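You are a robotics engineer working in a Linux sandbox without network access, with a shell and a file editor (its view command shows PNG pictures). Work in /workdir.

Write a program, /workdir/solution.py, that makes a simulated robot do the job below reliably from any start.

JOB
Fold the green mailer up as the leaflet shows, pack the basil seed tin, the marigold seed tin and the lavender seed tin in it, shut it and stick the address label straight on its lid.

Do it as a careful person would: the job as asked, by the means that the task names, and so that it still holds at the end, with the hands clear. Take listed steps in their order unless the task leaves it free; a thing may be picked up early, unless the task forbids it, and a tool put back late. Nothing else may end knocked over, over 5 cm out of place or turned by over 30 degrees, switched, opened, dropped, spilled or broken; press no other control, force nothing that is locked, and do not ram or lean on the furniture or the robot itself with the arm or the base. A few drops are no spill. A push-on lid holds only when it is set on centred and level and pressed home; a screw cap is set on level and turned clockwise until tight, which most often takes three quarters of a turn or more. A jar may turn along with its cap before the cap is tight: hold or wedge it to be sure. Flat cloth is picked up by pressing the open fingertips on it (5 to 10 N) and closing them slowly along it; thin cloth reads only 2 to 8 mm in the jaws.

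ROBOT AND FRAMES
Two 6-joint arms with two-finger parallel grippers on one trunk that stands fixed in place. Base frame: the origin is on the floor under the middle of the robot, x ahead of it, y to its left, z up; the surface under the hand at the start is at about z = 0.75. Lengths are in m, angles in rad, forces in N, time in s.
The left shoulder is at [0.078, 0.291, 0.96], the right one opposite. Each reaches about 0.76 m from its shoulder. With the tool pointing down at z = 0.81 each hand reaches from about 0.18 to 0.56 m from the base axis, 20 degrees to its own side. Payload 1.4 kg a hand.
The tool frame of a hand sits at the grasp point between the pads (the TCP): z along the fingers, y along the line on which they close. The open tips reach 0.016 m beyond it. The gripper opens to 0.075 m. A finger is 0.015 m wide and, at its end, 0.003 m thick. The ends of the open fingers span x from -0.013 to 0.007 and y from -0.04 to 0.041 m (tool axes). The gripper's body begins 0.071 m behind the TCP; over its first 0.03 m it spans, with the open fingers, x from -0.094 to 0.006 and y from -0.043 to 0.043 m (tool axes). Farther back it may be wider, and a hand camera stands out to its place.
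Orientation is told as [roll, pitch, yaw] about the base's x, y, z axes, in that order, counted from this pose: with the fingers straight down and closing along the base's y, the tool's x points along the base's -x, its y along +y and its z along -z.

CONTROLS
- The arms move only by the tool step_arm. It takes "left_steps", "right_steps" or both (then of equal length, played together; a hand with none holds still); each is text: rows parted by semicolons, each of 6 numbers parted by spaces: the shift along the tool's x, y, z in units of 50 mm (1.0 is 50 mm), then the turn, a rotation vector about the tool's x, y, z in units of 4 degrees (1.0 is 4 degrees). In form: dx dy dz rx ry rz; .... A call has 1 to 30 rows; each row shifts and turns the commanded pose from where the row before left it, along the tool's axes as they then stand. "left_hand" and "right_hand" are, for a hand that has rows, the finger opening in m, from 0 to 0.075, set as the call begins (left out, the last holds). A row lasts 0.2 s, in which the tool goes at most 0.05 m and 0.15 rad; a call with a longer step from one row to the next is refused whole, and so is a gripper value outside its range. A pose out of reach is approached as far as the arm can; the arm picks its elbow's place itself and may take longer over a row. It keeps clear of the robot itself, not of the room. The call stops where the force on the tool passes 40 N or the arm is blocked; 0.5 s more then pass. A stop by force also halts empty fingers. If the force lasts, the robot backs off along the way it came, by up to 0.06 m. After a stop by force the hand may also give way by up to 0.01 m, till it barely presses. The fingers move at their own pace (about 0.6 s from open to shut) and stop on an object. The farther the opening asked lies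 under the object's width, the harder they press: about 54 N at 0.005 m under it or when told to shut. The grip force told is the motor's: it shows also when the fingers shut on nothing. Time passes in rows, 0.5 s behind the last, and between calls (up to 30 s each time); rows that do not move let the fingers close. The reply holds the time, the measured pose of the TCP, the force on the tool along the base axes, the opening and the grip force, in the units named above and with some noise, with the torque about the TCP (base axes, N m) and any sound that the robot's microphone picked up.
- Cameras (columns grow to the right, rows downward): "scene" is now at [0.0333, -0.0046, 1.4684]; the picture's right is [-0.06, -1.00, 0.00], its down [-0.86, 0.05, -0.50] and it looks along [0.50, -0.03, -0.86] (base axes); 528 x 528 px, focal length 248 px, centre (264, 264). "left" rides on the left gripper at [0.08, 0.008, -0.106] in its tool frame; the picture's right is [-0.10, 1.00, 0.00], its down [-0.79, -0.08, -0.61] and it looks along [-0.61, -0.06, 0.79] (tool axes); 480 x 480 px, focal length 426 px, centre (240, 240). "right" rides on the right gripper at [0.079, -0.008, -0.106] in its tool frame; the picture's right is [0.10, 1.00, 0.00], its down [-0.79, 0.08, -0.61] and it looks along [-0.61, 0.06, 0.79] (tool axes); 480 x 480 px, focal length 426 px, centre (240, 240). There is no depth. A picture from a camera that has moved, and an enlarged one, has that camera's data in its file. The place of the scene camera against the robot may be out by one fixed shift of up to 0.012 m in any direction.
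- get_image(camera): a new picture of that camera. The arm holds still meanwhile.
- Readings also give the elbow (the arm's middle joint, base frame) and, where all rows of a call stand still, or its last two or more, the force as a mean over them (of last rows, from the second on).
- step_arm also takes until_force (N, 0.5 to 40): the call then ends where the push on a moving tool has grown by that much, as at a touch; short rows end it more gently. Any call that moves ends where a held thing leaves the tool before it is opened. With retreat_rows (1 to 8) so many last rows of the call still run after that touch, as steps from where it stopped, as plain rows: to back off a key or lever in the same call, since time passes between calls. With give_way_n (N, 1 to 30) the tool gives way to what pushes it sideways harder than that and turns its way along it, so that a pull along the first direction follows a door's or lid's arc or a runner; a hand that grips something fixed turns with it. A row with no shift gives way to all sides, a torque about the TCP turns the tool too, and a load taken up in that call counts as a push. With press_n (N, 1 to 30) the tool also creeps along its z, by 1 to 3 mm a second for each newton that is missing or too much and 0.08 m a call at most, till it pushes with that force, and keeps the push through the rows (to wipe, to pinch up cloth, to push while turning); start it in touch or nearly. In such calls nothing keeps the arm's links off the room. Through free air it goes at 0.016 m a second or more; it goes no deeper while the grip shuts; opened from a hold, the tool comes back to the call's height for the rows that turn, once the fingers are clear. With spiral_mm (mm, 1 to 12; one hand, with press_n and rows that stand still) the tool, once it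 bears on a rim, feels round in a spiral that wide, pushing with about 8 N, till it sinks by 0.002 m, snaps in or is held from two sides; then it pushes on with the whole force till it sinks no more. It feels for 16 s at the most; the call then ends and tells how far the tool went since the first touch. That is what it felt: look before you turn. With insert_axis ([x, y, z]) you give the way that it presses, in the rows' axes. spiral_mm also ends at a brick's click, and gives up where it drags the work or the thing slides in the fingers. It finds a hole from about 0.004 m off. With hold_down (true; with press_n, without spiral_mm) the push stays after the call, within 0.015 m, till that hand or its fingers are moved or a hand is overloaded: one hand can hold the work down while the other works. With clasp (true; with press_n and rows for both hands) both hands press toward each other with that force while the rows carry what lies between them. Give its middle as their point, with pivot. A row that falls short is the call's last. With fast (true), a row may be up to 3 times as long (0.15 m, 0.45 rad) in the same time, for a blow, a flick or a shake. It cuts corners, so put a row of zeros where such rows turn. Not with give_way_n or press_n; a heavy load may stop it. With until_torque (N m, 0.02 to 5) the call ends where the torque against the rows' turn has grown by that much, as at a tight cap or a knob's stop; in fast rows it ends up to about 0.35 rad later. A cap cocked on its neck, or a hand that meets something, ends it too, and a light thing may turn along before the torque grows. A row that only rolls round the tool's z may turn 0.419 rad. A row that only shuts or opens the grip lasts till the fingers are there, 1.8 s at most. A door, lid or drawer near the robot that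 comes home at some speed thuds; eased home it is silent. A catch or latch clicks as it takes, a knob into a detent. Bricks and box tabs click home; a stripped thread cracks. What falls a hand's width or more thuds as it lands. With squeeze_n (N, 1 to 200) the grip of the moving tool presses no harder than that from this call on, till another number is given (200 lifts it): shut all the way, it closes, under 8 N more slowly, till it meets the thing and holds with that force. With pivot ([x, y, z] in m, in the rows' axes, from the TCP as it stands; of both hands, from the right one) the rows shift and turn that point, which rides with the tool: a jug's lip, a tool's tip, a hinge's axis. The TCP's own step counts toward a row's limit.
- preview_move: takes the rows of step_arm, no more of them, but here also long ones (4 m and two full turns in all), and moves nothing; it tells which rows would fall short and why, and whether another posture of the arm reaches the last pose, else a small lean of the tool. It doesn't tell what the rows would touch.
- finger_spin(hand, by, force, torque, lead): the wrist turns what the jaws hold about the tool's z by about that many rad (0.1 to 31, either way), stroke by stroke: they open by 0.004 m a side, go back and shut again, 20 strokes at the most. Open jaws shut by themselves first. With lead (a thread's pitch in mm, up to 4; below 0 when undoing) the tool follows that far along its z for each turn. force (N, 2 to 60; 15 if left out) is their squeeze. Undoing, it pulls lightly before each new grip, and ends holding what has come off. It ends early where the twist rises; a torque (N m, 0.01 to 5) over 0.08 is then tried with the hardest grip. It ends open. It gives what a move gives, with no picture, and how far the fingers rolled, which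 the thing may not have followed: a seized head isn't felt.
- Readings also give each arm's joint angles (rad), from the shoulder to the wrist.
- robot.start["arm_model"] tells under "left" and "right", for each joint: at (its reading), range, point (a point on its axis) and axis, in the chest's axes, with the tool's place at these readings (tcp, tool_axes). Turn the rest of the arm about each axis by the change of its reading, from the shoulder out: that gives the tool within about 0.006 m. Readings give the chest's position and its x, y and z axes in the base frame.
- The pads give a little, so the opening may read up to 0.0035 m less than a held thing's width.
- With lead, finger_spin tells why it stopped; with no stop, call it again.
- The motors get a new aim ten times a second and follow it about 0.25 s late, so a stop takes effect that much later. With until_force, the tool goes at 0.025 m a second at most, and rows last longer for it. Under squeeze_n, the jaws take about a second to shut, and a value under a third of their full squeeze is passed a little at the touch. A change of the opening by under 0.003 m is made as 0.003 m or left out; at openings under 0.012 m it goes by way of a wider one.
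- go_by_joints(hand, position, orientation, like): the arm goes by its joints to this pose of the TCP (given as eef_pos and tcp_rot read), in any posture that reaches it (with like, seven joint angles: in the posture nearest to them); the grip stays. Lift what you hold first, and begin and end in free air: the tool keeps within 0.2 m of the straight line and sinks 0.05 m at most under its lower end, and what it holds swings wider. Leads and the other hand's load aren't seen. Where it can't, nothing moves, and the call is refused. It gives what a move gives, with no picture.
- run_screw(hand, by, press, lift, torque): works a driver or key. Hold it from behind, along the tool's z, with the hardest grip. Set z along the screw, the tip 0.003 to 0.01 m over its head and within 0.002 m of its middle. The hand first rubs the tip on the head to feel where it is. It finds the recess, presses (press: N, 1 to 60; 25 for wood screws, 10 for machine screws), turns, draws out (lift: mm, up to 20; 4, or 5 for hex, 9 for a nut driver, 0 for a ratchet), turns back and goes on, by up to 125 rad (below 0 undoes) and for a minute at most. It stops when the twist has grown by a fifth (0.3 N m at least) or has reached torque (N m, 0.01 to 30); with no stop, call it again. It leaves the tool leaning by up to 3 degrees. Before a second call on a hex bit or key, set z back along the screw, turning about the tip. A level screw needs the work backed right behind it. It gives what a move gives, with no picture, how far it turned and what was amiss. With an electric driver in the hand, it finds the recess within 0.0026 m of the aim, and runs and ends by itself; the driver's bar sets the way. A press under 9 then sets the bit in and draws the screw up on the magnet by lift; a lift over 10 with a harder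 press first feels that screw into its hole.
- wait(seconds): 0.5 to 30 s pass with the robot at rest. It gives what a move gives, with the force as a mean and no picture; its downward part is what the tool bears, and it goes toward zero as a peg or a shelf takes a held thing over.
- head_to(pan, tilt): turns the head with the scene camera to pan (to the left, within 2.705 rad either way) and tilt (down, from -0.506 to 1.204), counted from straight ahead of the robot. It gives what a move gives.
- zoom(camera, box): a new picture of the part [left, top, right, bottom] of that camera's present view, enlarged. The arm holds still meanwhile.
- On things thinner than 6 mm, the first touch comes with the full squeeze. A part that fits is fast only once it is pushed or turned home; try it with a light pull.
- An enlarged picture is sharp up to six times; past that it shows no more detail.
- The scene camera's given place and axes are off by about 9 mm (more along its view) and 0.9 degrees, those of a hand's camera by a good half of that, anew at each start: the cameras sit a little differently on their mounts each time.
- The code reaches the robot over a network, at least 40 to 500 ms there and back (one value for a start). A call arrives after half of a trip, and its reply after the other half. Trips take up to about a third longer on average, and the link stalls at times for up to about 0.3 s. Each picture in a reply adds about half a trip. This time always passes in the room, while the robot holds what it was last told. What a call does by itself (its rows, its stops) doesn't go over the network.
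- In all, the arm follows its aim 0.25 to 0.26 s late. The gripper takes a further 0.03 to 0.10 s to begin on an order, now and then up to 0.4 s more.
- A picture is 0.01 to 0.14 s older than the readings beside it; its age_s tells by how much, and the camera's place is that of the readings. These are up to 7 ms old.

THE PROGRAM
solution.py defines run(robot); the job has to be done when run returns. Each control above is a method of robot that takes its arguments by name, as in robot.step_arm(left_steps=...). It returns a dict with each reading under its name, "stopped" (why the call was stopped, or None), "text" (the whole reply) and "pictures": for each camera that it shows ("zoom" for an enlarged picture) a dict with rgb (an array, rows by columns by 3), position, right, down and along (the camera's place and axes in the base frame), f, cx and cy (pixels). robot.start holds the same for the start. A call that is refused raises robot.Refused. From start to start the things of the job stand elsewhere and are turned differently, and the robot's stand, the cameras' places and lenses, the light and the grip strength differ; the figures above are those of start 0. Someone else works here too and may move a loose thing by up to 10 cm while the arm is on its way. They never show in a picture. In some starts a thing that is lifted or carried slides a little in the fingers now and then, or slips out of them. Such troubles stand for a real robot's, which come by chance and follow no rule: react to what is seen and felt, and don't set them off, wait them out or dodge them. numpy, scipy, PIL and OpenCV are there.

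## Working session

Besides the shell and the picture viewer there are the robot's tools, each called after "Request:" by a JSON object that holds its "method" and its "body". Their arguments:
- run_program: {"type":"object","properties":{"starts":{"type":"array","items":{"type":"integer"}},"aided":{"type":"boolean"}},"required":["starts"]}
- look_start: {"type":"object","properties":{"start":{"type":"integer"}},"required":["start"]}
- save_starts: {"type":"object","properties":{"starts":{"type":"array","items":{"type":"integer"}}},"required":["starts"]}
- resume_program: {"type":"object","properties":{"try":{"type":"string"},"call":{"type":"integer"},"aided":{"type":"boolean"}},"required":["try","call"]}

Start 0 reads:
t: 0.0
left_eef_pos: [0.2948, 0.1527, 0.9909]
left_tcp_rot: [-0.009, 0.007, -0.009]
left_ft_force: [0.0, -1.2, 0.3]
left_wrist_torque: [0.03, -0.02, 0.02]
left_gripper_width: 0.075
left_grip_force: 0.0
left_joint angles: [0.482, 0.168, 0.0, 1.602, 1.375, 1.56, 0.473]
left_elbow: [0.1169, 0.2699, 1.2199]
right_eef_pos: [0.3191, -0.0896, 0.9643]
right_tcp_rot: [0.007, 0.005, 0.014]
right_ft_force: [0.4, -0.3, -0.4]
right_wrist_torque: [-0.01, 0.0, -0.02]
right_gripper_width: 0.075
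right_grip_force: 0.1
right_joint angles: [0.604, 0.377, 0.0, 1.438, 1.326, 1.562, 0.59]
right_elbow: [0.157, -0.2329, 1.2052]
chest position: [0.0001, 0.0, 0.9598]
chest axes: [[1.0, 0.0, 0.0], [0.0, 1.0, 0.0], [0.0, 0.0, 1.0]]
head pan, tilt: [-0.058, 1.044]
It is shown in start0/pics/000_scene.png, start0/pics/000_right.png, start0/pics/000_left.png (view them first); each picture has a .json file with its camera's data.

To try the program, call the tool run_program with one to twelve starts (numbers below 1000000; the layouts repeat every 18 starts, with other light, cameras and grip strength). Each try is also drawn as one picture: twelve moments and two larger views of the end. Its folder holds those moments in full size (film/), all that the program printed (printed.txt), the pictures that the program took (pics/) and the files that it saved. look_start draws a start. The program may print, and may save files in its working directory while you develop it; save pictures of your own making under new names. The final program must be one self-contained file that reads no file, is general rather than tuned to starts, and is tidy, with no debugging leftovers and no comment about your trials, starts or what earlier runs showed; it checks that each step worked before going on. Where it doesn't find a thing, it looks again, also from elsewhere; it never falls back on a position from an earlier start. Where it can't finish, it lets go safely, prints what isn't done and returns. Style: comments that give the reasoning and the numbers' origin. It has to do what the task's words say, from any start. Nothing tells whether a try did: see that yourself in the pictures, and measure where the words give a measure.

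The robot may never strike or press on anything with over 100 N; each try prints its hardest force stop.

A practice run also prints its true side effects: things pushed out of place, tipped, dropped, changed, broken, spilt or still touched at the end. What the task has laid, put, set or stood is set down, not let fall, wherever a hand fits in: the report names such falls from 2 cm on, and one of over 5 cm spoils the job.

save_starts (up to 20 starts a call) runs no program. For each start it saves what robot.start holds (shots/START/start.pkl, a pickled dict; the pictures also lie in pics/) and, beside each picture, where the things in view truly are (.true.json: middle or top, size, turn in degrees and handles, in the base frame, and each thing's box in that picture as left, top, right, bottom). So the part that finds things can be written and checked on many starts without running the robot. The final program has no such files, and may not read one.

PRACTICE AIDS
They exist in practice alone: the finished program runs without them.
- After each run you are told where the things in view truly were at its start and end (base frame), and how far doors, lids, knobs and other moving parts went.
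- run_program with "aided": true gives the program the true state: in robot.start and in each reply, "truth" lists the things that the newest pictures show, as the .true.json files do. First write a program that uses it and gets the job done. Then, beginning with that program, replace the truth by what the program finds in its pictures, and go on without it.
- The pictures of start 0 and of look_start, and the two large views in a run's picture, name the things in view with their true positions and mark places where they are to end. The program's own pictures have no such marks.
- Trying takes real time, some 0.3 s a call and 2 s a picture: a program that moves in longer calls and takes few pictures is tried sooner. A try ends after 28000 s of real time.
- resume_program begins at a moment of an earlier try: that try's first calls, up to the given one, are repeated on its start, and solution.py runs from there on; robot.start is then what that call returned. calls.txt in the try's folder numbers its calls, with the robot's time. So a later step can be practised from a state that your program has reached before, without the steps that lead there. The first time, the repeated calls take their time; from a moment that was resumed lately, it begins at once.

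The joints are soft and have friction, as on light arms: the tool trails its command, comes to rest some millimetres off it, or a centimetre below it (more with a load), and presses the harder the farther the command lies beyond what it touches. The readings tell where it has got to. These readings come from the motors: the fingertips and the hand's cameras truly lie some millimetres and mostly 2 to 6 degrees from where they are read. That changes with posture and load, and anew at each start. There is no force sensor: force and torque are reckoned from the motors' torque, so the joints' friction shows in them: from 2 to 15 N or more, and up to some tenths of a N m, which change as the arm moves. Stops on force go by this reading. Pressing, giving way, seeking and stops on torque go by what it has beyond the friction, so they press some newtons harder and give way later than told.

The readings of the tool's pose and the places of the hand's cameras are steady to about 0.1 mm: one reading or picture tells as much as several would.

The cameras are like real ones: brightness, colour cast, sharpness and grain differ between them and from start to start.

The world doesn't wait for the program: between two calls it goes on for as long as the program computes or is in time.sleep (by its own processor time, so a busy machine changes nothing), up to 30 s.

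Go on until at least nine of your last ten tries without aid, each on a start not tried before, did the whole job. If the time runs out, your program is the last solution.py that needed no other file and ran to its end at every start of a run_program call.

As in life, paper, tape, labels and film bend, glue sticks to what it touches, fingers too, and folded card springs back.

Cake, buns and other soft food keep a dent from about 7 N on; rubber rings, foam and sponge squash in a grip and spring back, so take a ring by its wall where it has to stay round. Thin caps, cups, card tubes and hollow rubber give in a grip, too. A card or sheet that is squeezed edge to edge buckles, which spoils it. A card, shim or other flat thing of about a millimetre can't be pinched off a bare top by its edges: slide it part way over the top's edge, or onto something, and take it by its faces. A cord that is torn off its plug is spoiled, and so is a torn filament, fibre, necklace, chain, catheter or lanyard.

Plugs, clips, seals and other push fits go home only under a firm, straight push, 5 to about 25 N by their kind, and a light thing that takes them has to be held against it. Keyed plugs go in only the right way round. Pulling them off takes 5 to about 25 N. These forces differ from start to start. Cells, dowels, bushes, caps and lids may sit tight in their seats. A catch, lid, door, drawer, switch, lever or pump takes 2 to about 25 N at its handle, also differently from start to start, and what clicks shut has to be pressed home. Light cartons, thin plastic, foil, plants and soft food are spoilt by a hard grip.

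```bash
cd /workdir; ls -laR . | head -60; cat start0/pics/*.json; nproc; free -g; python3 --version
```

```text
.:
total 16
drwxr-xr-x  4 agent agent 4096 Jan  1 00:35 .
drwxr-xr-x 22 root  root  4096 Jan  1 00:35 ..
drwxr-xr-x  2 agent agent 4096 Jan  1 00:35 pics
drwxr-xr-x  3 agent agent 4096 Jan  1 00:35 start0

./pics:
total 8
drwxr-xr-x 2 agent agent 4096 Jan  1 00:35 .
drwxr-xr-x 4 agent agent 4096 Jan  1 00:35 ..

./start0:
total 12
drwxr-xr-x 3 agent agent 4096 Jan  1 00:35 .
drwxr-xr-x 4 agent agent 4096 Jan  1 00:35 ..
drwxr-xr-x 2 agent agent 4096 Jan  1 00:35 pics

./start0/pics:
total 1072
drwxr-xr-x 2 agent agent   4096 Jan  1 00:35 .
drwxr-xr-x 3 agent agent   4096 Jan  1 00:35 ..
-rw-r--r-- 1 agent agent    199 Jan  1  1970 000_left.json
-rw-r--r-- 1 agent agent 335147 Jan  1  1970 000_left.png
-rw-r--r-- 1 agent agent    196 Jan  1  1970 000_right.json
-rw-r--r-- 1 agent agent 267671 Jan  1  1970 000_right.png
-rw-r--r-- 1 agent agent    199 Jan  1  1970 000_scene.json
-rw-r--r-- 1 agent agent 469017 Jan  1  1970 000_scene.png
{"position": [0.2169, 0.1623, 1.0986], "right": [0.1051, 0.9945, -0.0081], "down": [0.7907, -0.0786, 0.6071], "along": [0.6031, -0.0702, -0.7946], "f": 425.5, "cx": 240.0, "cy": 240.0, "age_s": 0.04}{"position": [0.2415, -0.0987, 1.0708], "right": [-0.1122, 0.9936, 0.0086], "down": [0.79, 0.084, 0.6073], "along": [0.6027, 0.0749, -0.7945], "f": 425.5, "cx": 240.0, "cy": 240.0, "age_s": 0.036}{"position": [0.0333, -0.0046, 1.4684], "right": [-0.058, -0.9983, 0.0], "down": [-0.8628, 0.0501, -0.5031], "along": [0.5022, -0.0292, -0.8642], "f": 248.2, "cx": 264.0, "cy": 264.0, "age_s": 0.035}2
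               total        used        free      shared  buff/cache   available
Mem:               3           0           3           0           0           3
Swap:              0           0           0
Python 3.13.15
```

View /workdir/start0/pics/000_scene.png

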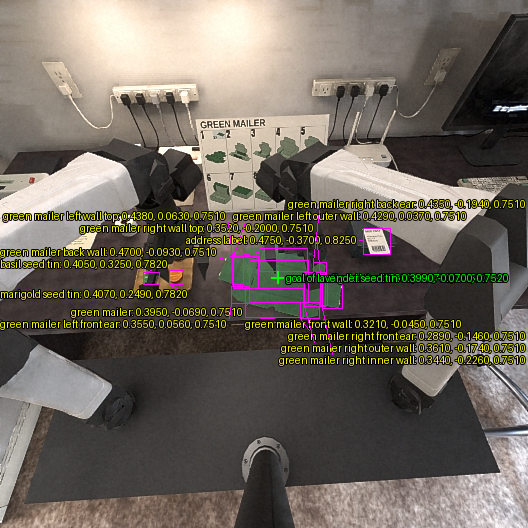

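View /workdir/start0/pics/000_right.png

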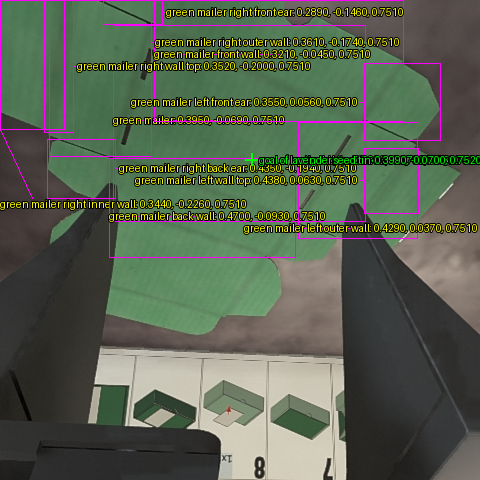

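View /workdir/start0/pics/000_left.png

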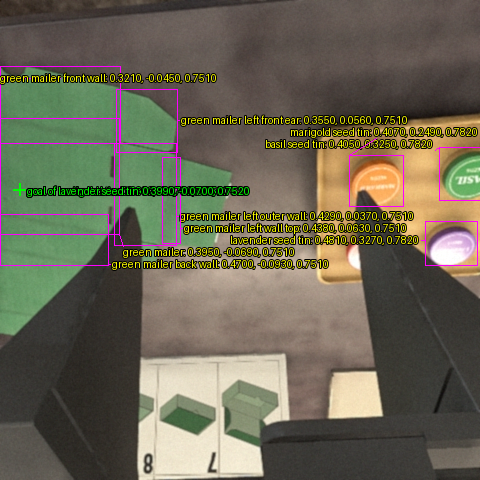

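Request:
{"method": "save_starts", "body": {"starts": [0,1,2,3,4,5,6,7,8,9,10,11,12,13,14,15,16,17]}}

```text
shots/0: start.pkl, pics/000_scene.true.json, pics/000_right.true.json, pics/000_left.true.json
shots/1: start.pkl, pics/000_scene.true.json, pics/000_right.true.json, pics/000_left.true.json
shots/2: start.pkl, pics/000_scene.true.json, pics/000_right.true.json, pics/000_left.true.json
shots/3: start.pkl, pics/000_scene.true.json, pics/000_right.true.json, pics/000_left.true.json
shots/4: start.pkl, pics/000_scene.true.json, pics/000_right.true.json, pics/000_left.true.json
shots/5: start.pkl, pics/000_scene.true.json, pics/000_right.true.json, pics/000_left.true.json
shots/6: start.pkl, pics/000_scene.true.json, pics/000_right.true.json, pics/000_left.true.json
shots/7: start.pkl, pics/000_scene.true.json, pics/000_right.true.json, pics/000_left.true.json
shots/8: start.pkl, pics/000_scene.true.json, pics/000_right.true.json, pics/000_left.true.json
shots/9: start.pkl, pics/000_scene.true.json, pics/000_right.true.json, pics/000_left.true.json
shots/10: start.pkl, pics/000_scene.true.json, pics/000_right.true.json, pics/000_left.true.json
shots/11: start.pkl, pics/000_scene.true.json, pics/000_right.true.json, pics/000_left.true.json
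shots/12: start.pkl, pics/000_scene.true.json, pics/000_right.true.json, pics/000_left.true.json
shots/13: start.pkl, pics/000_scene.true.json, pics/000_right.true.json, pics/000_left.true.json
shots/14: start.pkl, pics/000_scene.true.json, pics/000_right.true.json, pics/000_left.true.json
shots/15: start.pkl, pics/000_scene.true.json, pics/000_right.true.json, pics/000_left.true.json
shots/16: start.pkl, pics/000_scene.true.json, pics/000_right.true.json, pics/000_left.true.json
shots/17: start.pkl, pics/000_scene.true.json, pics/000_right.true.json, pics/000_left.true.json
```

```bash
cd /workdir; ls shots/0 shots/0/pics; cat shots/0/pics/000_scene.true.json; echo; python3 -c "
import pickle
d=pickle.load(open('shots/0/start.pkl','rb'))
for k,v in d.items():
    if k!='pictures': print(k,v)
print({k:{kk:(vv.shape if kk=='rgb' else vv) for kk,vv in v.items()} for k,v in d['pictures'].items()})
"; pip list 2>/dev/null
```

```text
shots/0:
pics
start.pkl

shots/0/pics:
000_left.json
000_left.png
000_left.true.json
000_right.json
000_right.png
000_right.true.json
000_scene.json
000_scene.png
000_scene.true.json
{"time_s": 0.0, "things": [{"name": "green mailer", "centre": [0.395, -0.069, 0.751], "size": [0.171, 0.107, 0.002], "yaw": -108.0, "tilt": 0, "foot_top_z": [0.75, 0.752], "box": [249, 260, 308, 302]}, {"name": "basil seed tin", "centre": [0.405, 0.325, 0.782], "size": [0.042, 0.042, 0.017], "yaw": -89.0, "tilt": 0, "foot_top_z": [0.774, 0.791], "box": [143, 272, 159, 284]}, {"name": "green mailer inside", "top": [0.399, -0.07, 0.752], "size": [0.132, 0.081], "yaw": -108.0}, {"name": "marigold seed tin", "centre": [0.407, 0.249, 0.782], "size": [0.042, 0.042, 0.017], "yaw": -89.0, "tilt": 0, "foot_top_z": [0.774, 0.791], "box": [169, 270, 183, 284]}, {"name": "lavender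 seed tin", "centre": [0.481, 0.327, 0.782], "size": [0.042, 0.042, 0.017], "yaw": -89.0, "tilt": 0, "foot_top_z": [0.774, 0.791]}, {"name": "address label", "centre": [0.475, -0.37, 0.825], "size": [0.06, 0.095, 0.0], "yaw": -90.0, "tilt": 0, "foot_top_z": [0.824, 0.826], "box": [363, 228, 390, 254]}, {"name": "green mailer front wall", "centre": [0.321, -0.045, 0.751], "moves": "turns", "axis": [0.31, 0.95, 0.0], "pivot": [0.344, -0.052, 0.751], "now": 0.0, "shut_open": [90.0, 0.0], "box": [245, 288, 303, 317]}, {"name": "green mailer right front ear", "centre": [0.289, -0.146, 0.751], "handles": [[0.287, -0.165, 0.751]], "moves": "turns", "axis": [-0.95, 0.31, 0.0], "pivot": [0.294, -0.124, 0.751], "now": -0.0, "shut_open": [90.0, 0.0], "box": [300, 302, 319, 318]}, {"name": "green mailer right outer wall", "centre": [0.361, -0.174, 0.751], "moves": "turns", "axis": [-0.95, 0.31, 0.0], "pivot": [0.368, -0.15, 0.751], "now": -0.0, "shut_open": [90.0, 0.0], "box": [304, 272, 325, 306]}, {"name": "green mailer right wall top", "centre": [0.352, -0.2, 0.751], "moves": "turns", "axis": [-0.95, 0.31, 0.0], "pivot": [0.353, -0.198, 0.751], "now": 0.0, "shut_open": [90.0, 0.0], "box": [320, 275, 327, 305]}, {"name": "green mailer left front ear", "centre": [0.355, 0.056, 0.751], "handles": [[0.364, 0.073, 0.751]], "moves": "turns", "axis": [0.95, -0.31, 0.0], "pivot": [0.345, 0.035, 0.751], "now": -0.0, "shut_open": [90.0, 0.0], "box": [231, 286, 249, 303]}, {"name": "green mailer right inner wall", "centre": [0.344, -0.226, 0.751], "handles": [[0.339, -0.242, 0.751]], "moves": "turns", "axis": [-0.95, 0.31, 0.0], "pivot": [0.352, -0.202, 0.751], "now": 0.0, "shut_open": [90.0, 0.0], "box": [322, 276, 342, 308]}, {"name": "green mailer back wall", "centre": [0.47, -0.093, 0.751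], "moves": "turns", "axis": [-0.31, -0.95, 0.0], "pivot": [0.446, -0.085, 0.751], "now": -0.0, "shut_open": [90.0, 0.0], "box": [259, 248, 307, 271]}, {"name": "green mailer left outer wall", "centre": [0.429, 0.037, 0.751], "moves": "turns", "axis": [0.95, -0.31, 0.0], "pivot": [0.421, 0.013, 0.751], "now": -0.0, "shut_open": [90.0, 0.0], "box": [233, 256, 258, 288]}, {"name": "green mailer right back ear", "centre": [0.435, -0.194, 0.751], "handles": [[0.426, -0.21, 0.751]], "moves": "turns", "axis": [-0.95, 0.31, 0.0], "pivot": [0.444, -0.172, 0.751], "now": 0.0, "shut_open": [90.0, 0.0], "box": [313, 262, 326, 274]}, {"name": "green mailer left wall top", "centre": [0.438, 0.063, 0.751], "moves": "turns", "axis": [0.95, -0.31, 0.0], "pivot": [0.437, 0.061, 0.751], "now": 0.0, "shut_open": [90.0, 0.0], "box": [232, 257, 243, 284]}]}
stopped None
text t: 0.0
left_eef_pos: [0.2948, 0.1527, 0.9909]
left_tcp_rot: [-0.009, 0.007, -0.009]
left_ft_force: [0.0, -1.2, 0.3]
left_wrist_torque: [0.03, -0.02, 0.02]
left_gripper_width: 0.075
left_grip_force: 0.0
left_joint angles: [0.482, 0.168, 0.0, 1.602, 1.375, 1.56, 0.473]
left_elbow: [0.1169, 0.2699, 1.2199]
right_eef_pos: [0.3191, -0.0896, 0.9643]
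right_tcp_rot: [0.007, 0.005, 0.014]
right_ft_force: [0.4, -0.3, -0.4]
right_wrist_torque: [-0.01, 0.0, -0.02]
right_gripper_width: 0.075
right_grip_force: 0.1
right_joint angles: [0.604, 0.377, 0.0, 1.438, 1.326, 1.562, 0.59]
right_elbow: [0.157, -0.2329, 1.2052]
chest position: [0.0001, 0.0, 0.9598]
chest axes: [[1.0, 0.0, 0.0], [0.0, 1.0, 0.0], [0.0, 0.0, 1.0]]
head pan, tilt: [-0.058, 1.044]
t 0.0
left_eef_pos [0.2948, 0.1527, 0.9909]
left_tcp_rot [-0.009, 0.007, -0.009]
left_ft_force [0.0, -1.2, 0.3]
left_wrist_torque [0.03, -0.02, 0.02]
left_gripper_width 0.075
left_grip_force 0.0
left_joint angles [0.482, 0.168, 0.0, 1.602, 1.375, 1.56, 0.473]
left_elbow [0.1169, 0.2699, 1.2199]
right_eef_pos [0.3191, -0.0896, 0.9643]
right_tcp_rot [0.007, 0.005, 0.014]
right_ft_force [0.4, -0.3, -0.4]
right_wrist_torque [-0.01, 0.0, -0.02]
right_gripper_width 0.075
right_grip_force 0.1
right_joint angles [0.604, 0.377, 0.0, 1.438, 1.326, 1.562, 0.59]
right_elbow [0.157, -0.2329, 1.2052]
chest position [0.0001, 0.0, 0.9598]
chest axes [[1.0, 0.0, 0.0], [0.0, 1.0, 0.0], [0.0, 0.0, 1.0]]
head pan, tilt [-0.058, 1.044]
arm_model {'left': {'at': [0.48171, 0.16703, 0.0, 1.60151, 1.37462, 1.56085, 0.47351], 'range': [[-2.58309, 3.01942], [-1.53589, 2.05949], [0.0, 0.0], [0.03491, 3.05433], [-1.53589, 1.53589], [0.03491, 3.10669], [-2.05949, 2.05949]], 'point': [[0.06, 0.3, -0.0409], [0.0777, 0.2907, 0.0], [0.0777, 0.2907, 0.0], [0.1166, 0.2704, 0.2603], [0.34, 0.1536, 0.271], [0.3749, 0.1354, 0.1969], [0.3396, 0.1534, 0.1617]], 'axis': [[0.0, 0.0, -1.0], [0.4633, 0.8862, 0.0], [0.0, 0.0, 0.0], [0.4633, 0.8862, 0.0], [0.4633, 0.8862, 0.0], [0.8862, -0.4633, -0.0017], [0.0062, 0.0081, 0.9999]], 'slides': [False, False, False, False, False, False, False], 'tcp': [0.2948, 0.1527, 0.031], 'tool_axes':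 [[-0.9999, 0.0082, 0.0061], [0.0082, 0.9999, -0.0081], [-0.0062, -0.0081, -0.9999]]}, 'right': {'at': [0.60371, 0.37734, 0.0, 1.43763, 1.32732, 1.56207, 0.58975], 'range': [[-2.58309, 3.01942], [-1.53589, 2.05949], [0.0, 0.0], [0.03491, 3.05433], [-1.53589, 1.53589], [0.03491, 3.10669], [-2.05949, 2.05949]], 'point': [[0.06, -0.3, -0.0409], [0.0765, -0.2886, 0.0], [0.0765, -0.2886, 0.0], [0.1565, -0.2334, 0.2454], [0.3642, -0.0902, 0.2444], [0.3967, -0.0678, 0.1704], [0.3639, -0.09, 0.1351]], 'axis': [[0.0, 0.0, 1.0], [-0.5677, 0.8232, 0.0], [0.0, 0.0, 0.0], [-0.5677, 0.8232, 0.0], [-0.5677, 0.8232, 0.0], [-0.8232, -0.5677, 0.0007], [-0.0055, 0.0068, -1.0]], 'slides': [False, False, False, False, False, False, False], 'tcp': [0.3192, -0.0897, 0.0044], 'tool_axes': [[-0.9999, -0.0141, 0.0054], [-0.014, 0.9999, 0.0069], [-0.0055, 0.0068, -1.0]]}}
{'scene': {'position': array([ 0.0333, -0.0046,  1.4684]), 'right': array([-0.058 , -0.9983,  0.    ]), 'down': array([-0.8628,  0.0501, -0.5031]), 'along': array([ 0.5022, -0.0292, -0.8642]), 'f': 248.2, 'cx': 264.0, 'cy': 264.0, 'age_s': 0.035, 'rgb': (528, 528, 3)}, 'right': {'position': array([ 0.2415, -0.0987,  1.0708]), 'right': array([-0.1122,  0.9936,  0.0086]), 'down': array([0.79  , 0.084 , 0.6073]), 'along': array([ 0.6027,  0.0749, -0.7945]), 'f': 425.5, 'cx': 240.0, 'cy': 240.0, 'age_s': 0.036, 'rgb': (480, 480, 3)}, 'left': {'position': array([0.2169, 0.1623, 1.0986]), 'right': array([ 0.1051,  0.9945, -0.0081]), 'down': array([ 0.7907, -0.0786,  0.6071]), 'along': array([ 0.6031, -0.0702, -0.7946]), 'f': 425.5, 'cx': 240.0, 'cy': 240.0, 'age_s': 0.04, 'rgb': (480, 480, 3)}}
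```

```bash
cd /workdir; mkdir -p view; python3 -c "
from PIL import Image
for part in range(2):
    W=Image.new('RGB',(528*3,400*3))
    for i in range(9):
        im=Image.open(f'shots/{part*9+i}/pics/000_scene.png').crop((0,0,528,400))
        W.paste(im,((i%3)*528,(i//3)*400))
    W.save(f'view/all{part}.png')
"
```

```text
(no output)
```

View /workdir/view/all0.png

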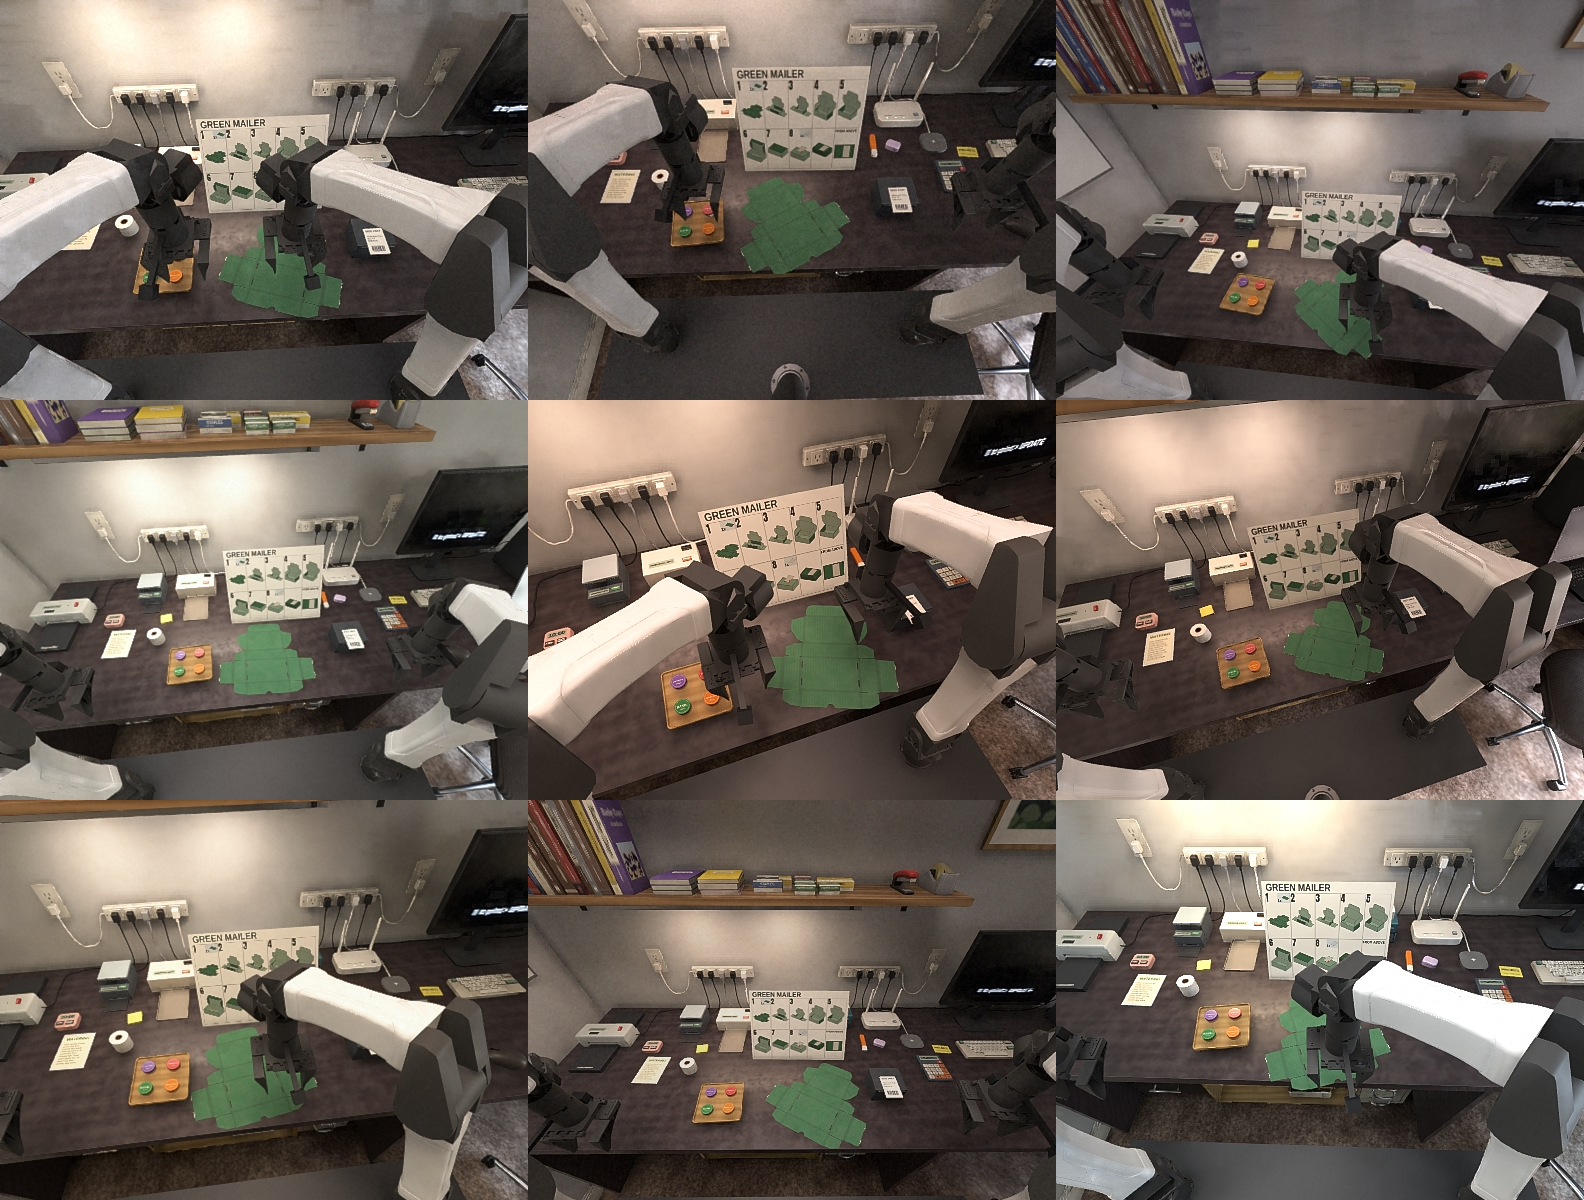

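View /workdir/view/all1.png

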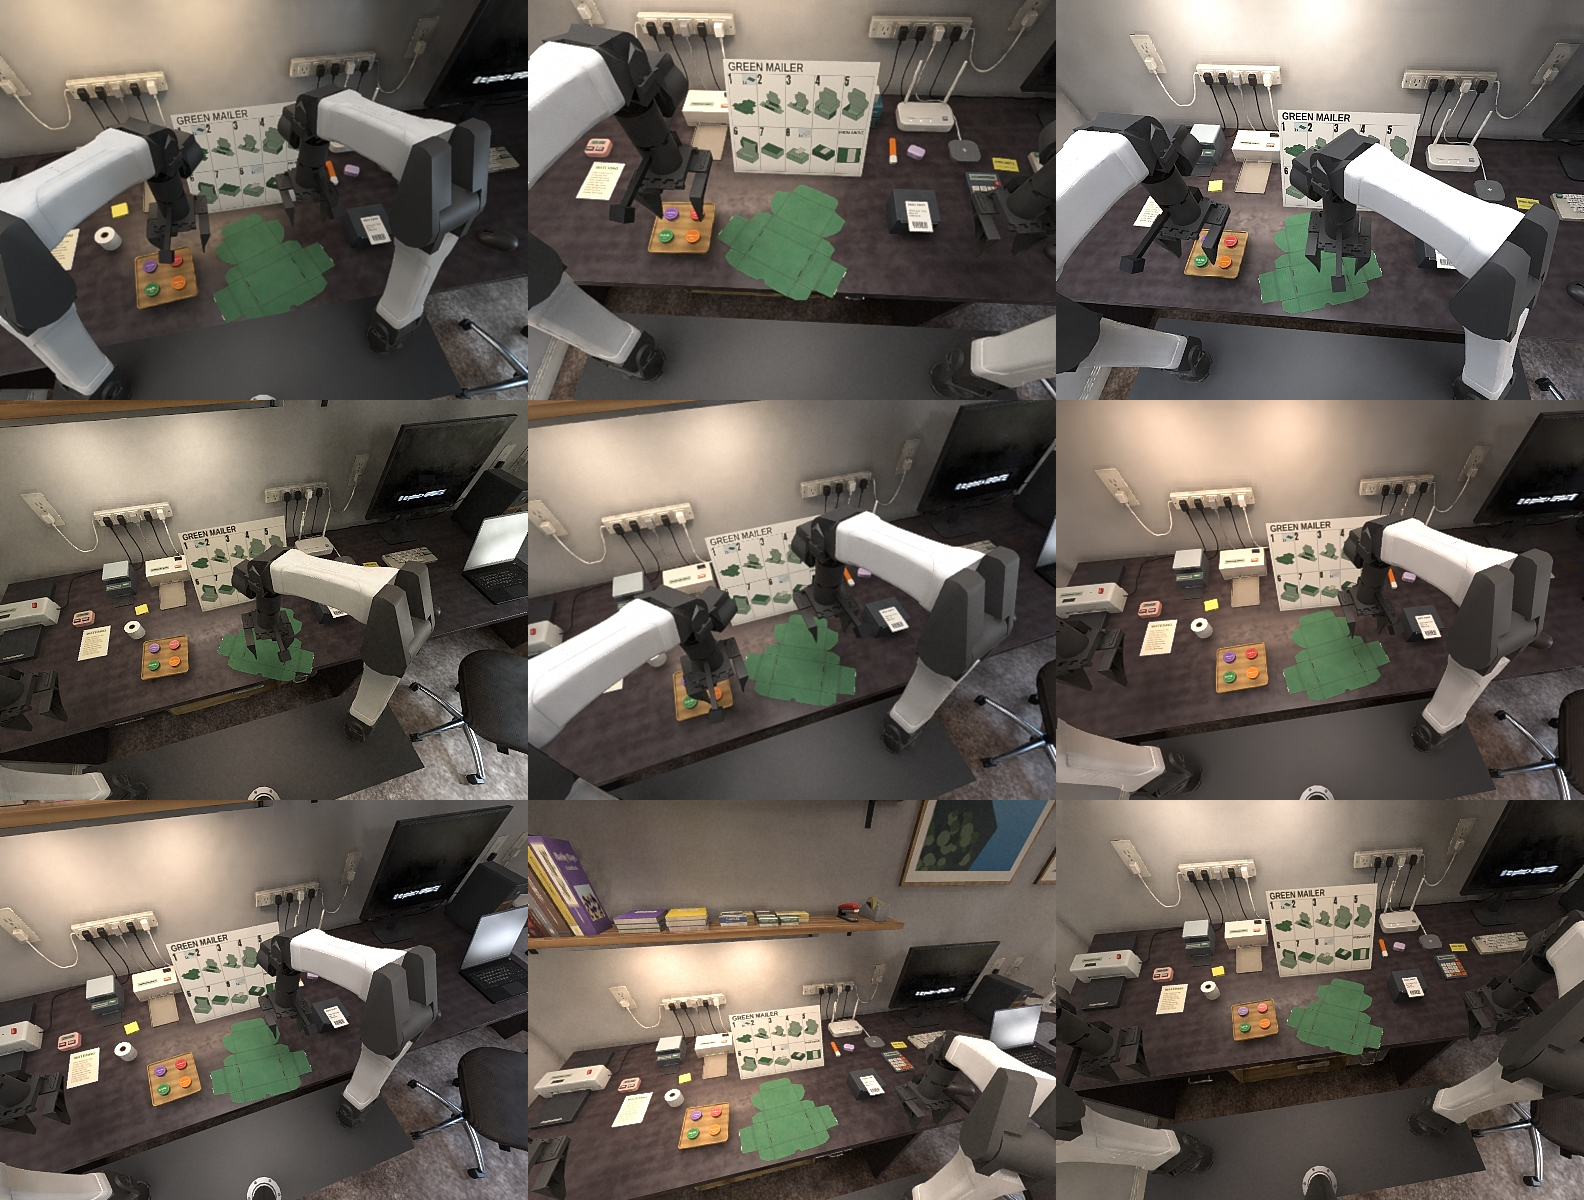

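```bash
cd /workdir; python3 -c "
import json,pickle
names=set()
for s in range(18):
    T={}
    for c in ['scene','left','right']:
        for t in json.load(open(f'shots/{s}/pics/000_{c}.true.json'))['things']:
            T[t['name']]=t; names.add(t['name'])
    d=pickle.load(open(f'shots/{s}/start.pkl','rb'))
    print(s, d['left_eef_pos'], d['right_eef_pos'], d['chest position'], d['pictures']['scene']['position'], d['pictures']['scene']['f'],d['pictures']['left']['f'],d['pictures']['right']['f'])
    for n in ['green mailer','basil seed tin','marigold seed tin','lavender seed tin','address label']:
        if n in T: print('   ',n,T[n]['centre'],T[n]['size'],T[n]['yaw'],T[n]['foot_top_z'])
print(sorted(names))
"
python3 -c "
import json
for t in json.load(open('/workdir/shots/3/pics/000_scene.true.json'))['things']: print(t)
"
```

```text
0 [0.2948, 0.1527, 0.9909] [0.3191, -0.0896, 0.9643] [0.0001, 0.0, 0.9598] [ 0.0333 -0.0046  1.4684] 248.2 425.5 425.5
    green mailer [0.395, -0.069, 0.751] [0.171, 0.107, 0.002] -108.0 [0.75, 0.752]
    basil seed tin [0.405, 0.325, 0.782] [0.042, 0.042, 0.017] -89.0 [0.774, 0.791]
    marigold seed tin [0.407, 0.249, 0.782] [0.042, 0.042, 0.017] -89.0 [0.774, 0.791]
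    lavender seed tin [0.481, 0.327, 0.782] [0.042, 0.042, 0.017] -89.0 [0.774, 0.791]
    address label [0.475, -0.37, 0.825] [0.06, 0.095, 0.0] -90.0 [0.824, 0.826]
1 [0.3378, 0.206, 0.9644] [0.2838, -0.4285, 0.9838] [-0.0, -0.0001, 0.96] [ 0.0188 -0.0029  1.457 ] 228.6 425.5 425.5
    green mailer [0.396, -0.032, 0.751] [0.171, 0.107, 0.002] -62.0 [0.75, 0.752]
    basil seed tin [0.401, 0.333, 0.782] [0.042, 0.042, 0.017] -85.0 [0.774, 0.791]
    marigold seed tin [0.408, 0.257, 0.782] [0.042, 0.042, 0.017] -85.0 [0.774, 0.791]
    lavender seed tin [0.476, 0.339, 0.782] [0.042, 0.042, 0.017] -85.0 [0.774, 0.791]
    address label [0.474, -0.37, 0.825] [0.06, 0.095, 0.0] -90.0 [0.824, 0.826]
2 [0.2179, 0.5006, 1.0211] [0.2646, -0.0691, 0.9646] [-0.0001, 0.0001, 0.9601] [0.0467 0.0088 1.4833] 201.1 425.5 425.5
    green mailer [0.408, -0.004, 0.751] [0.171, 0.107, 0.002] -129.0 [0.75, 0.752]
    basil seed tin [0.418, 0.389, 0.782] [0.042, 0.042, 0.017] -95.0 [0.774, 0.791]
    marigold seed tin [0.411, 0.313, 0.782] [0.042, 0.042, 0.017] -95.0 [0.774, 0.791]
    lavender seed tin [0.494, 0.382, 0.782] [0.042, 0.042, 0.017] -95.0 [0.774, 0.791]
    address label [0.474, -0.37, 0.825] [0.06, 0.095, 0.0] -90.0 [0.824, 0.826]
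3 [0.2563, 0.4702, 0.9617] [0.2667, -0.4545, 0.9622] [-0.0001, 0.0, 0.9599] [ 0.037  -0.0089  1.4724] 210.2 425.5 425.5
    green mailer [0.461, -0.066, 0.751] [0.171, 0.107, 0.002] -93.0 [0.75, 0.752]
    basil seed tin [0.474, 0.274, 0.782] [0.042, 0.042, 0.017] -87.0 [0.774, 0.791]
    marigold seed tin [0.478, 0.198, 0.782] [0.042, 0.042, 0.017] -87.0 [0.774, 0.791]
    lavender seed tin [0.55, 0.278, 0.782] [0.042, 0.042, 0.017] -87.0 [0.774, 0.791]
    address label [0.524, -0.42, 0.825] [0.06, 0.095, 0.0] -90.0 [0.824, 0.826]
4 [0.2716, 0.016, 0.9595] [0.3082, -0.2951, 0.9651] [0.0, 0.0001, 0.9602] [ 0.0275 -0.0244  1.4667] 273.3 425.5 425.5
    green mailer [0.336, -0.229, 0.751] [0.171, 0.107, 0.002] -111.0 [0.75, 0.752]
    basil seed tin [0.356, 0.179, 0.782] [0.042, 0.042, 0.017] -90.0 [0.774, 0.791]
    marigold seed tin [0.356, 0.103, 0.782] [0.042, 0.042, 0.017] -90.0 [0.774, 0.791]
    lavender seed tin [0.432, 0.18, 0.782] [0.042, 0.042, 0.017] -90.0 [0.774, 0.791]
    address label [0.424, -0.52, 0.825] [0.06, 0.095, 0.0] -90.0 [0.824, 0.826]
5 [0.2863, 0.422, 0.9622] [0.3097, -0.2437, 1.0054] [-0.0, 0.0, 0.9601] [ 0.0267 -0.0213  1.4651] 216.3 425.5 425.5
    green mailer [0.411, -0.179, 0.751] [0.171, 0.107, 0.002] -120.0 [0.75, 0.752]
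    basil seed tin [0.409, 0.191, 0.782] [0.042, 0.042, 0.017] -87.0 [0.774, 0.791]
    marigold seed tin [0.414, 0.116, 0.782] [0.042, 0.042, 0.017] -87.0 [0.774, 0.791]
    lavender seed tin [0.485, 0.196, 0.782] [0.042, 0.042, 0.017] -87.0 [0.774, 0.791]
    address label [0.474, -0.52, 0.825] [0.06, 0.095, 0.0] -90.0 [0.824, 0.826]
6 [0.249, 0.4821, 0.9618] [0.3218, -0.0905, 0.9647] [0.0002, 0.0001, 0.9599] [ 0.039  -0.011   1.4746] 267.3 425.5 425.5
    green mailer [0.444, -0.03, 0.751] [0.171, 0.107, 0.002] -80.0 [0.75, 0.752]
    basil seed tin [0.47, 0.289, 0.782] [0.042, 0.042, 0.017] -90.0 [0.774, 0.791]
    marigold seed tin [0.47, 0.213, 0.782] [0.042, 0.042, 0.017] -90.0 [0.774, 0.791]
    lavender seed tin [0.546, 0.289, 0.782] [0.042, 0.042, 0.017] -90.0 [0.774, 0.791]
7 [0.2526, 0.4796, 0.9615] [0.2724, -0.4474, 0.9982] [0.0001, -0.0, 0.96] [ 4.8600e-02 -1.4000e-03  1.4854e+00] 216.1 425.5 425.5
    green mailer [0.462, -0.082, 0.751] [0.171, 0.107, 0.002] -119.0 [0.75, 0.752]
    basil seed tin [0.453, 0.309, 0.782] [0.042, 0.042, 0.017] -87.0 [0.774, 0.791]
    marigold seed tin [0.457, 0.233, 0.782] [0.042, 0.042, 0.017] -87.0 [0.774, 0.791]
    lavender seed tin [0.529, 0.313, 0.782] [0.042, 0.042, 0.017] -87.0 [0.774, 0.791]
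    address label [0.524, -0.37, 0.825] [0.06, 0.095, 0.0] -90.0 [0.824, 0.826]
8 [0.2275, 0.5003, 0.9623] [0.2692, -0.0322, 0.9647] [-0.0, 0.0, 0.9602] [0.0331 0.002  1.4682] 270.2 425.5 425.5
    green mailer [0.47, -0.003, 0.751] [0.171, 0.107, 0.002] -73.0 [0.75, 0.752]
    basil seed tin [0.507, 0.368, 0.782] [0.042, 0.042, 0.017] -82.0 [0.774, 0.791]
    marigold seed tin [0.517, 0.293, 0.782] [0.042, 0.042, 0.017] -82.0 [0.774, 0.791]
    lavender seed tin [0.582, 0.378, 0.782] [0.042, 0.042, 0.017] -82.0 [0.774, 0.791]
9 [0.3177, 0.1065, 0.9651] [0.3494, -0.181, 0.9649] [0.0002, 0.0, 0.9602] [ 0.025  -0.0133  1.4624] 251.1 425.5 425.5
    green mailer [0.296, -0.103, 0.751] [0.171, 0.107, 0.002] -72.0 [0.75, 0.752]
    basil seed tin [0.317, 0.255, 0.782] [0.042, 0.042, 0.017] -85.0 [0.774, 0.791]
    marigold seed tin [0.323, 0.179, 0.782] [0.042, 0.042, 0.017] -85.0 [0.774, 0.791]
    lavender seed tin [0.393, 0.261, 0.782] [0.042, 0.042, 0.017] -85.0 [0.774, 0.791]
    address label [0.373, -0.427, 0.825] [0.06, 0.095, 0.0] -90.0 [0.824, 0.826]
10 [0.3218, 0.2323, 1.0193] [0.3002, -0.394, 0.9625] [0.0001, 0.0, 0.9598] [0.0241 0.0035 1.4608] 268.2 425.5 425.5
    green mailer [0.382, 0.058, 0.751] [0.171, 0.107, 0.002] -116.0 [0.75, 0.752]
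    basil seed tin [0.402, 0.38, 0.782] [0.042, 0.042, 0.017] -88.0 [0.774, 0.791]
    marigold seed tin [0.405, 0.304, 0.782] [0.042, 0.042, 0.017] -88.0 [0.774, 0.791]
    lavender seed tin [0.478, 0.383, 0.782] [0.042, 0.042, 0.017] -88.0 [0.774, 0.791]
    address label [0.474, -0.32, 0.825] [0.06, 0.095, 0.0] -90.0 [0.824, 0.826]
11 [0.2665, 0.2953, 1.0131] [0.2702, 0.0029, 0.9903] [0.0001, -0.0, 0.9599] [0.0289 0.0054 1.4646] 248.6 425.5 425.5
    green mailer [0.358, 0.045, 0.751] [0.171, 0.107, 0.002] -72.0 [0.75, 0.752]
    basil seed tin [0.364, 0.418, 0.782] [0.042, 0.042, 0.017] -90.0 [0.774, 0.791]
    marigold seed tin [0.364, 0.342, 0.782] [0.042, 0.042, 0.017] -90.0 [0.774, 0.791]
    lavender seed tin [0.44, 0.418, 0.782] [0.042, 0.042, 0.017] -90.0 [0.774, 0.791]
    address label [0.424, -0.32, 0.825] [0.06, 0.095, 0.0] -90.0 [0.824, 0.826]
12 [0.271, 0.4536, 0.9637] [0.311, -0.1181, 0.9648] [0.0001, -0.0001, 0.96] [ 0.0258 -0.02    1.4642] 205.8 425.5 425.5
    green mailer [0.434, -0.145, 0.751] [0.171, 0.107, 0.002] -120.0 [0.75, 0.752]
    basil seed tin [0.475, 0.274, 0.782] [0.042, 0.042, 0.017] -94.0 [0.774, 0.791]
    marigold seed tin [0.47, 0.199, 0.782] [0.042, 0.042, 0.017] -94.0 [0.774, 0.791]
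    lavender seed tin [0.551, 0.27, 0.782] [0.042, 0.042, 0.017] -94.0 [0.774, 0.791]
    address label [0.524, -0.47, 0.825] [0.06, 0.095, 0.0] -90.0 [0.824, 0.826]
13 [0.2661, 0.0646, 0.965] [0.3269, -0.2194, 0.9954] [-0.0, -0.0, 0.9599] [ 0.0294 -0.0252  1.4686] 238.8 425.5 425.5
    green mailer [0.365, -0.153, 0.751] [0.171, 0.107, 0.002] -118.0 [0.75, 0.752]
    basil seed tin [0.359, 0.197, 0.782] [0.042, 0.042, 0.017] -91.0 [0.774, 0.791]
    marigold seed tin [0.359, 0.121, 0.782] [0.042, 0.042, 0.017] -91.0 [0.774, 0.791]
    lavender seed tin [0.435, 0.196, 0.782] [0.042, 0.042, 0.017] -91.0 [0.774, 0.791]
    address label [0.424, -0.52, 0.825] [0.06, 0.095, 0.0] -90.0 [0.824, 0.826]
14 [0.276, 0.4453, 0.9924] [0.3448, -0.1907, 0.9646] [-0.0001, 0.0001, 0.9599] [ 0.0274 -0.0114  1.464 ] 215.7 425.5 425.5
    green mailer [0.353, -0.132, 0.751] [0.171, 0.107, 0.002] -80.0 [0.75, 0.752]
    basil seed tin [0.35, 0.236, 0.782] [0.042, 0.042, 0.017] -88.0 [0.774, 0.791]
    marigold seed tin [0.352, 0.16, 0.782] [0.042, 0.042, 0.017] -88.0 [0.774, 0.791]
    lavender seed tin [0.425, 0.238, 0.782] [0.042, 0.042, 0.017] -88.0 [0.774, 0.791]
    address label [0.424, -0.47, 0.825] [0.06, 0.095, 0.0] -90.0 [0.824, 0.826]
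15 [0.2754, 0.4449, 0.9612] [0.3347, -0.2083, 0.9645] [-0.0001, -0.0002, 0.9599] [ 0.0231 -0.0246  1.4632] 205.0 425.5 425.5
    green mailer [0.328, -0.122, 0.751] [0.171, 0.107, 0.002] -95.0 [0.75, 0.752]
    basil seed tin [0.363, 0.227, 0.782] [0.042, 0.042, 0.017] -88.0 [0.774, 0.791]
    marigold seed tin [0.365, 0.151, 0.782] [0.042, 0.042, 0.017] -88.0 [0.774, 0.791]
    lavender seed tin [0.439, 0.23, 0.782] [0.042, 0.042, 0.017] -88.0 [0.774, 0.791]
    address label [0.424, -0.47, 0.825] [0.06, 0.095, 0.0] -90.0 [0.824, 0.826]
16 [0.2681, 0.4548, 1.0016] [0.2537, -0.4677, 0.9623] [0.0001, 0.0001, 0.9601] [ 0.051  -0.0227  1.4928] 201.1 425.5 425.5
    green mailer [0.442, -0.103, 0.751] [0.171, 0.107, 0.002] -85.0 [0.75, 0.752]
    basil seed tin [0.479, 0.248, 0.782] [0.042, 0.042, 0.017] -92.0 [0.774, 0.791]
    marigold seed tin [0.476, 0.172, 0.782] [0.042, 0.042, 0.017] -92.0 [0.774, 0.791]
    lavender seed tin [0.555, 0.245, 0.782] [0.042, 0.042, 0.017] -92.0 [0.774, 0.791]
    address label [0.513, -0.475, 0.825] [0.06, 0.095, 0.0] -90.0 [0.824, 0.826]
17 [0.276, 0.4424, 0.9615] [0.2465, -0.482, 0.9974] [0.0, -0.0, 0.96] [ 0.0219 -0.0104  1.4597] 210.2 425.5 425.5
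    green mailer [0.482, -0.14, 0.751] [0.171, 0.107, 0.002] -115.0 [0.75, 0.752]
    basil seed tin [0.507, 0.204, 0.782] [0.042, 0.042, 0.017] -86.0 [0.774, 0.791]
    marigold seed tin [0.512, 0.128, 0.782] [0.042, 0.042, 0.017] -86.0 [0.774, 0.791]
    lavender seed tin [0.583, 0.21, 0.782] [0.042, 0.042, 0.017] -86.0 [0.774, 0.791]
    address label [0.574, -0.47, 0.825] [0.06, 0.095, 0.0] -90.0 [0.824, 0.826]
['address label', 'basil seed tin', 'calculator zero key', 'green mailer', 'green mailer back wall', 'green mailer front wall', 'green mailer inside', 'green mailer left back ear', 'green mailer left front ear', 'green mailer left inner wall', 'green mailer left lid wing', 'green mailer left outer wall', 'green mailer left wall top', 'green mailer lid', 'green mailer right back ear', 'green mailer right front ear', 'green mailer right inner wall', 'green mailer right lid wing', 'green mailer right outer wall', 'green mailer right wall top', 'label feeder', 'lavender seed tin', 'marigold seed tin', 'seed tin tray', 'tomato seed tin']
{'name': 'green mailer', 'centre': [0.461, -0.066, 0.751], 'size': [0.171, 0.107, 0.002], 'yaw': -93.0, 'tilt': 0, 'foot_top_z': [0.75, 0.752], 'box': [246, 258, 290, 283]}
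{'name': 'basil seed tin', 'centre': [0.474, 0.274, 0.782], 'size': [0.042, 0.042, 0.017], 'yaw': -87.0, 'tilt': 0, 'foot_top_z': [0.774, 0.791], 'box': [174, 266, 186, 278]}
{'name': 'green mailer inside', 'top': [0.465, -0.066, 0.752], 'size': [0.132, 0.081], 'yaw': -93.0}
{'name': 'marigold seed tin', 'centre': [0.478, 0.198, 0.782], 'size': [0.042, 0.042, 0.017], 'yaw': -87.0, 'tilt': 0, 'foot_top_z': [0.774, 0.791], 'box': [194, 264, 205, 275]}
{'name': 'lavender seed tin', 'centre': [0.55, 0.278, 0.782], 'size': [0.042, 0.042, 0.017], 'yaw': -87.0, 'tilt': 0, 'foot_top_z': [0.774, 0.791], 'box': [175, 251, 186, 261]}
{'name': 'address label', 'centre': [0.524, -0.42, 0.825], 'size': [0.06, 0.095, 0.0], 'yaw': -90.0, 'tilt': 0, 'foot_top_z': [0.824, 0.826], 'box': [342, 229, 364, 249]}
{'name': 'label feeder', 'centre': [0.56, -0.42, 0.787], 'size': [0.12, 0.118, 0.075], 'yaw': -90.0, 'tilt': 0, 'foot_top_z': [0.75, 0.825], 'box': [328, 221, 368, 253]}
{'name': 'green mailer right inner wall', 'centre': [0.453, -0.231, 0.751], 'handles': [[0.452, -0.248, 0.751]], 'moves': 'turns', 'axis': [-1.0, 0.05, 0.0], 'pivot': [0.454, -0.206, 0.751], 'now': 0.0, 'shut_open': [90.0, 0.0], 'box': [300, 258, 316, 279]}
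{'name': 'green mailer right front ear', 'centre': [0.379, -0.168, 0.751], 'handles': [[0.382, -0.187, 0.751]], 'moves': 'turns', 'axis': [-1.0, 0.05, 0.0], 'pivot': [0.378, -0.145, 0.751], 'now': -0.0, 'shut_open': [90.0, 0.0], 'box': [289, 280, 303, 292]}
{'name': 'green mailer right wall top', 'centre': [0.454, -0.204, 0.751], 'moves': 'turns', 'axis': [-1.0, 0.05, 0.0], 'pivot': [0.454, -0.201, 0.751], 'now': 0.0, 'shut_open': [90.0, 0.0]}
{'name': 'seed tin tray', 'centre': [0.514, 0.238, 0.765], 'size': [0.17, 0.17, 0.031], 'yaw': -87.0, 'tilt': 0, 'foot_top_z': [0.75, 0.781], 'box': [167, 244, 212, 286]}
{'name': 'green mailer right outer wall', 'centre': [0.455, -0.177, 0.751], 'moves': 'turns', 'axis': [-1.0, 0.05, 0.0], 'pivot': [0.457, -0.152, 0.751], 'now': -0.0, 'shut_open': [90.0, 0.0], 'box': [287, 257, 303, 281]}
{'name': 'tomato seed tin', 'centre': [0.554, 0.202, 0.782], 'size': [0.042, 0.042, 0.017], 'yaw': -87.0, 'tilt': 0, 'foot_top_z': [0.774, 0.791], 'box': [194, 248, 205, 259]}
{'name': 'green mailer right back ear', 'centre': [0.532, -0.176, 0.751], 'handles': [[0.528, -0.194, 0.751]], 'moves': 'turns', 'axis': [-1.0, 0.05, 0.0], 'pivot': [0.536, -0.153, 0.751], 'now': 0.0, 'shut_open': [90.0, 0.0], 'box': [285, 249, 297, 258]}
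```

```bash
cd /workdir; cat > solution.py <<'E'
import numpy as np
def run(robot):
    r=robot.zoom(camera='scene',box=[215,135,335,235])
    print(r['text']); print({k:v for k,v in r['pictures']['zoom'].items() if k!='rgb'}, r['pictures']['zoom']['rgb'].shape)
    for b in ([220,150,275,195],[270,145,330,195],[220,185,280,230],[270,185,330,230],[210,210,325,305],[160,235,225,295],[320,205,375,260]):
        r=robot.zoom(camera='scene',box=b)
    print(r['truth'])
E
```

```text
(no output)
```

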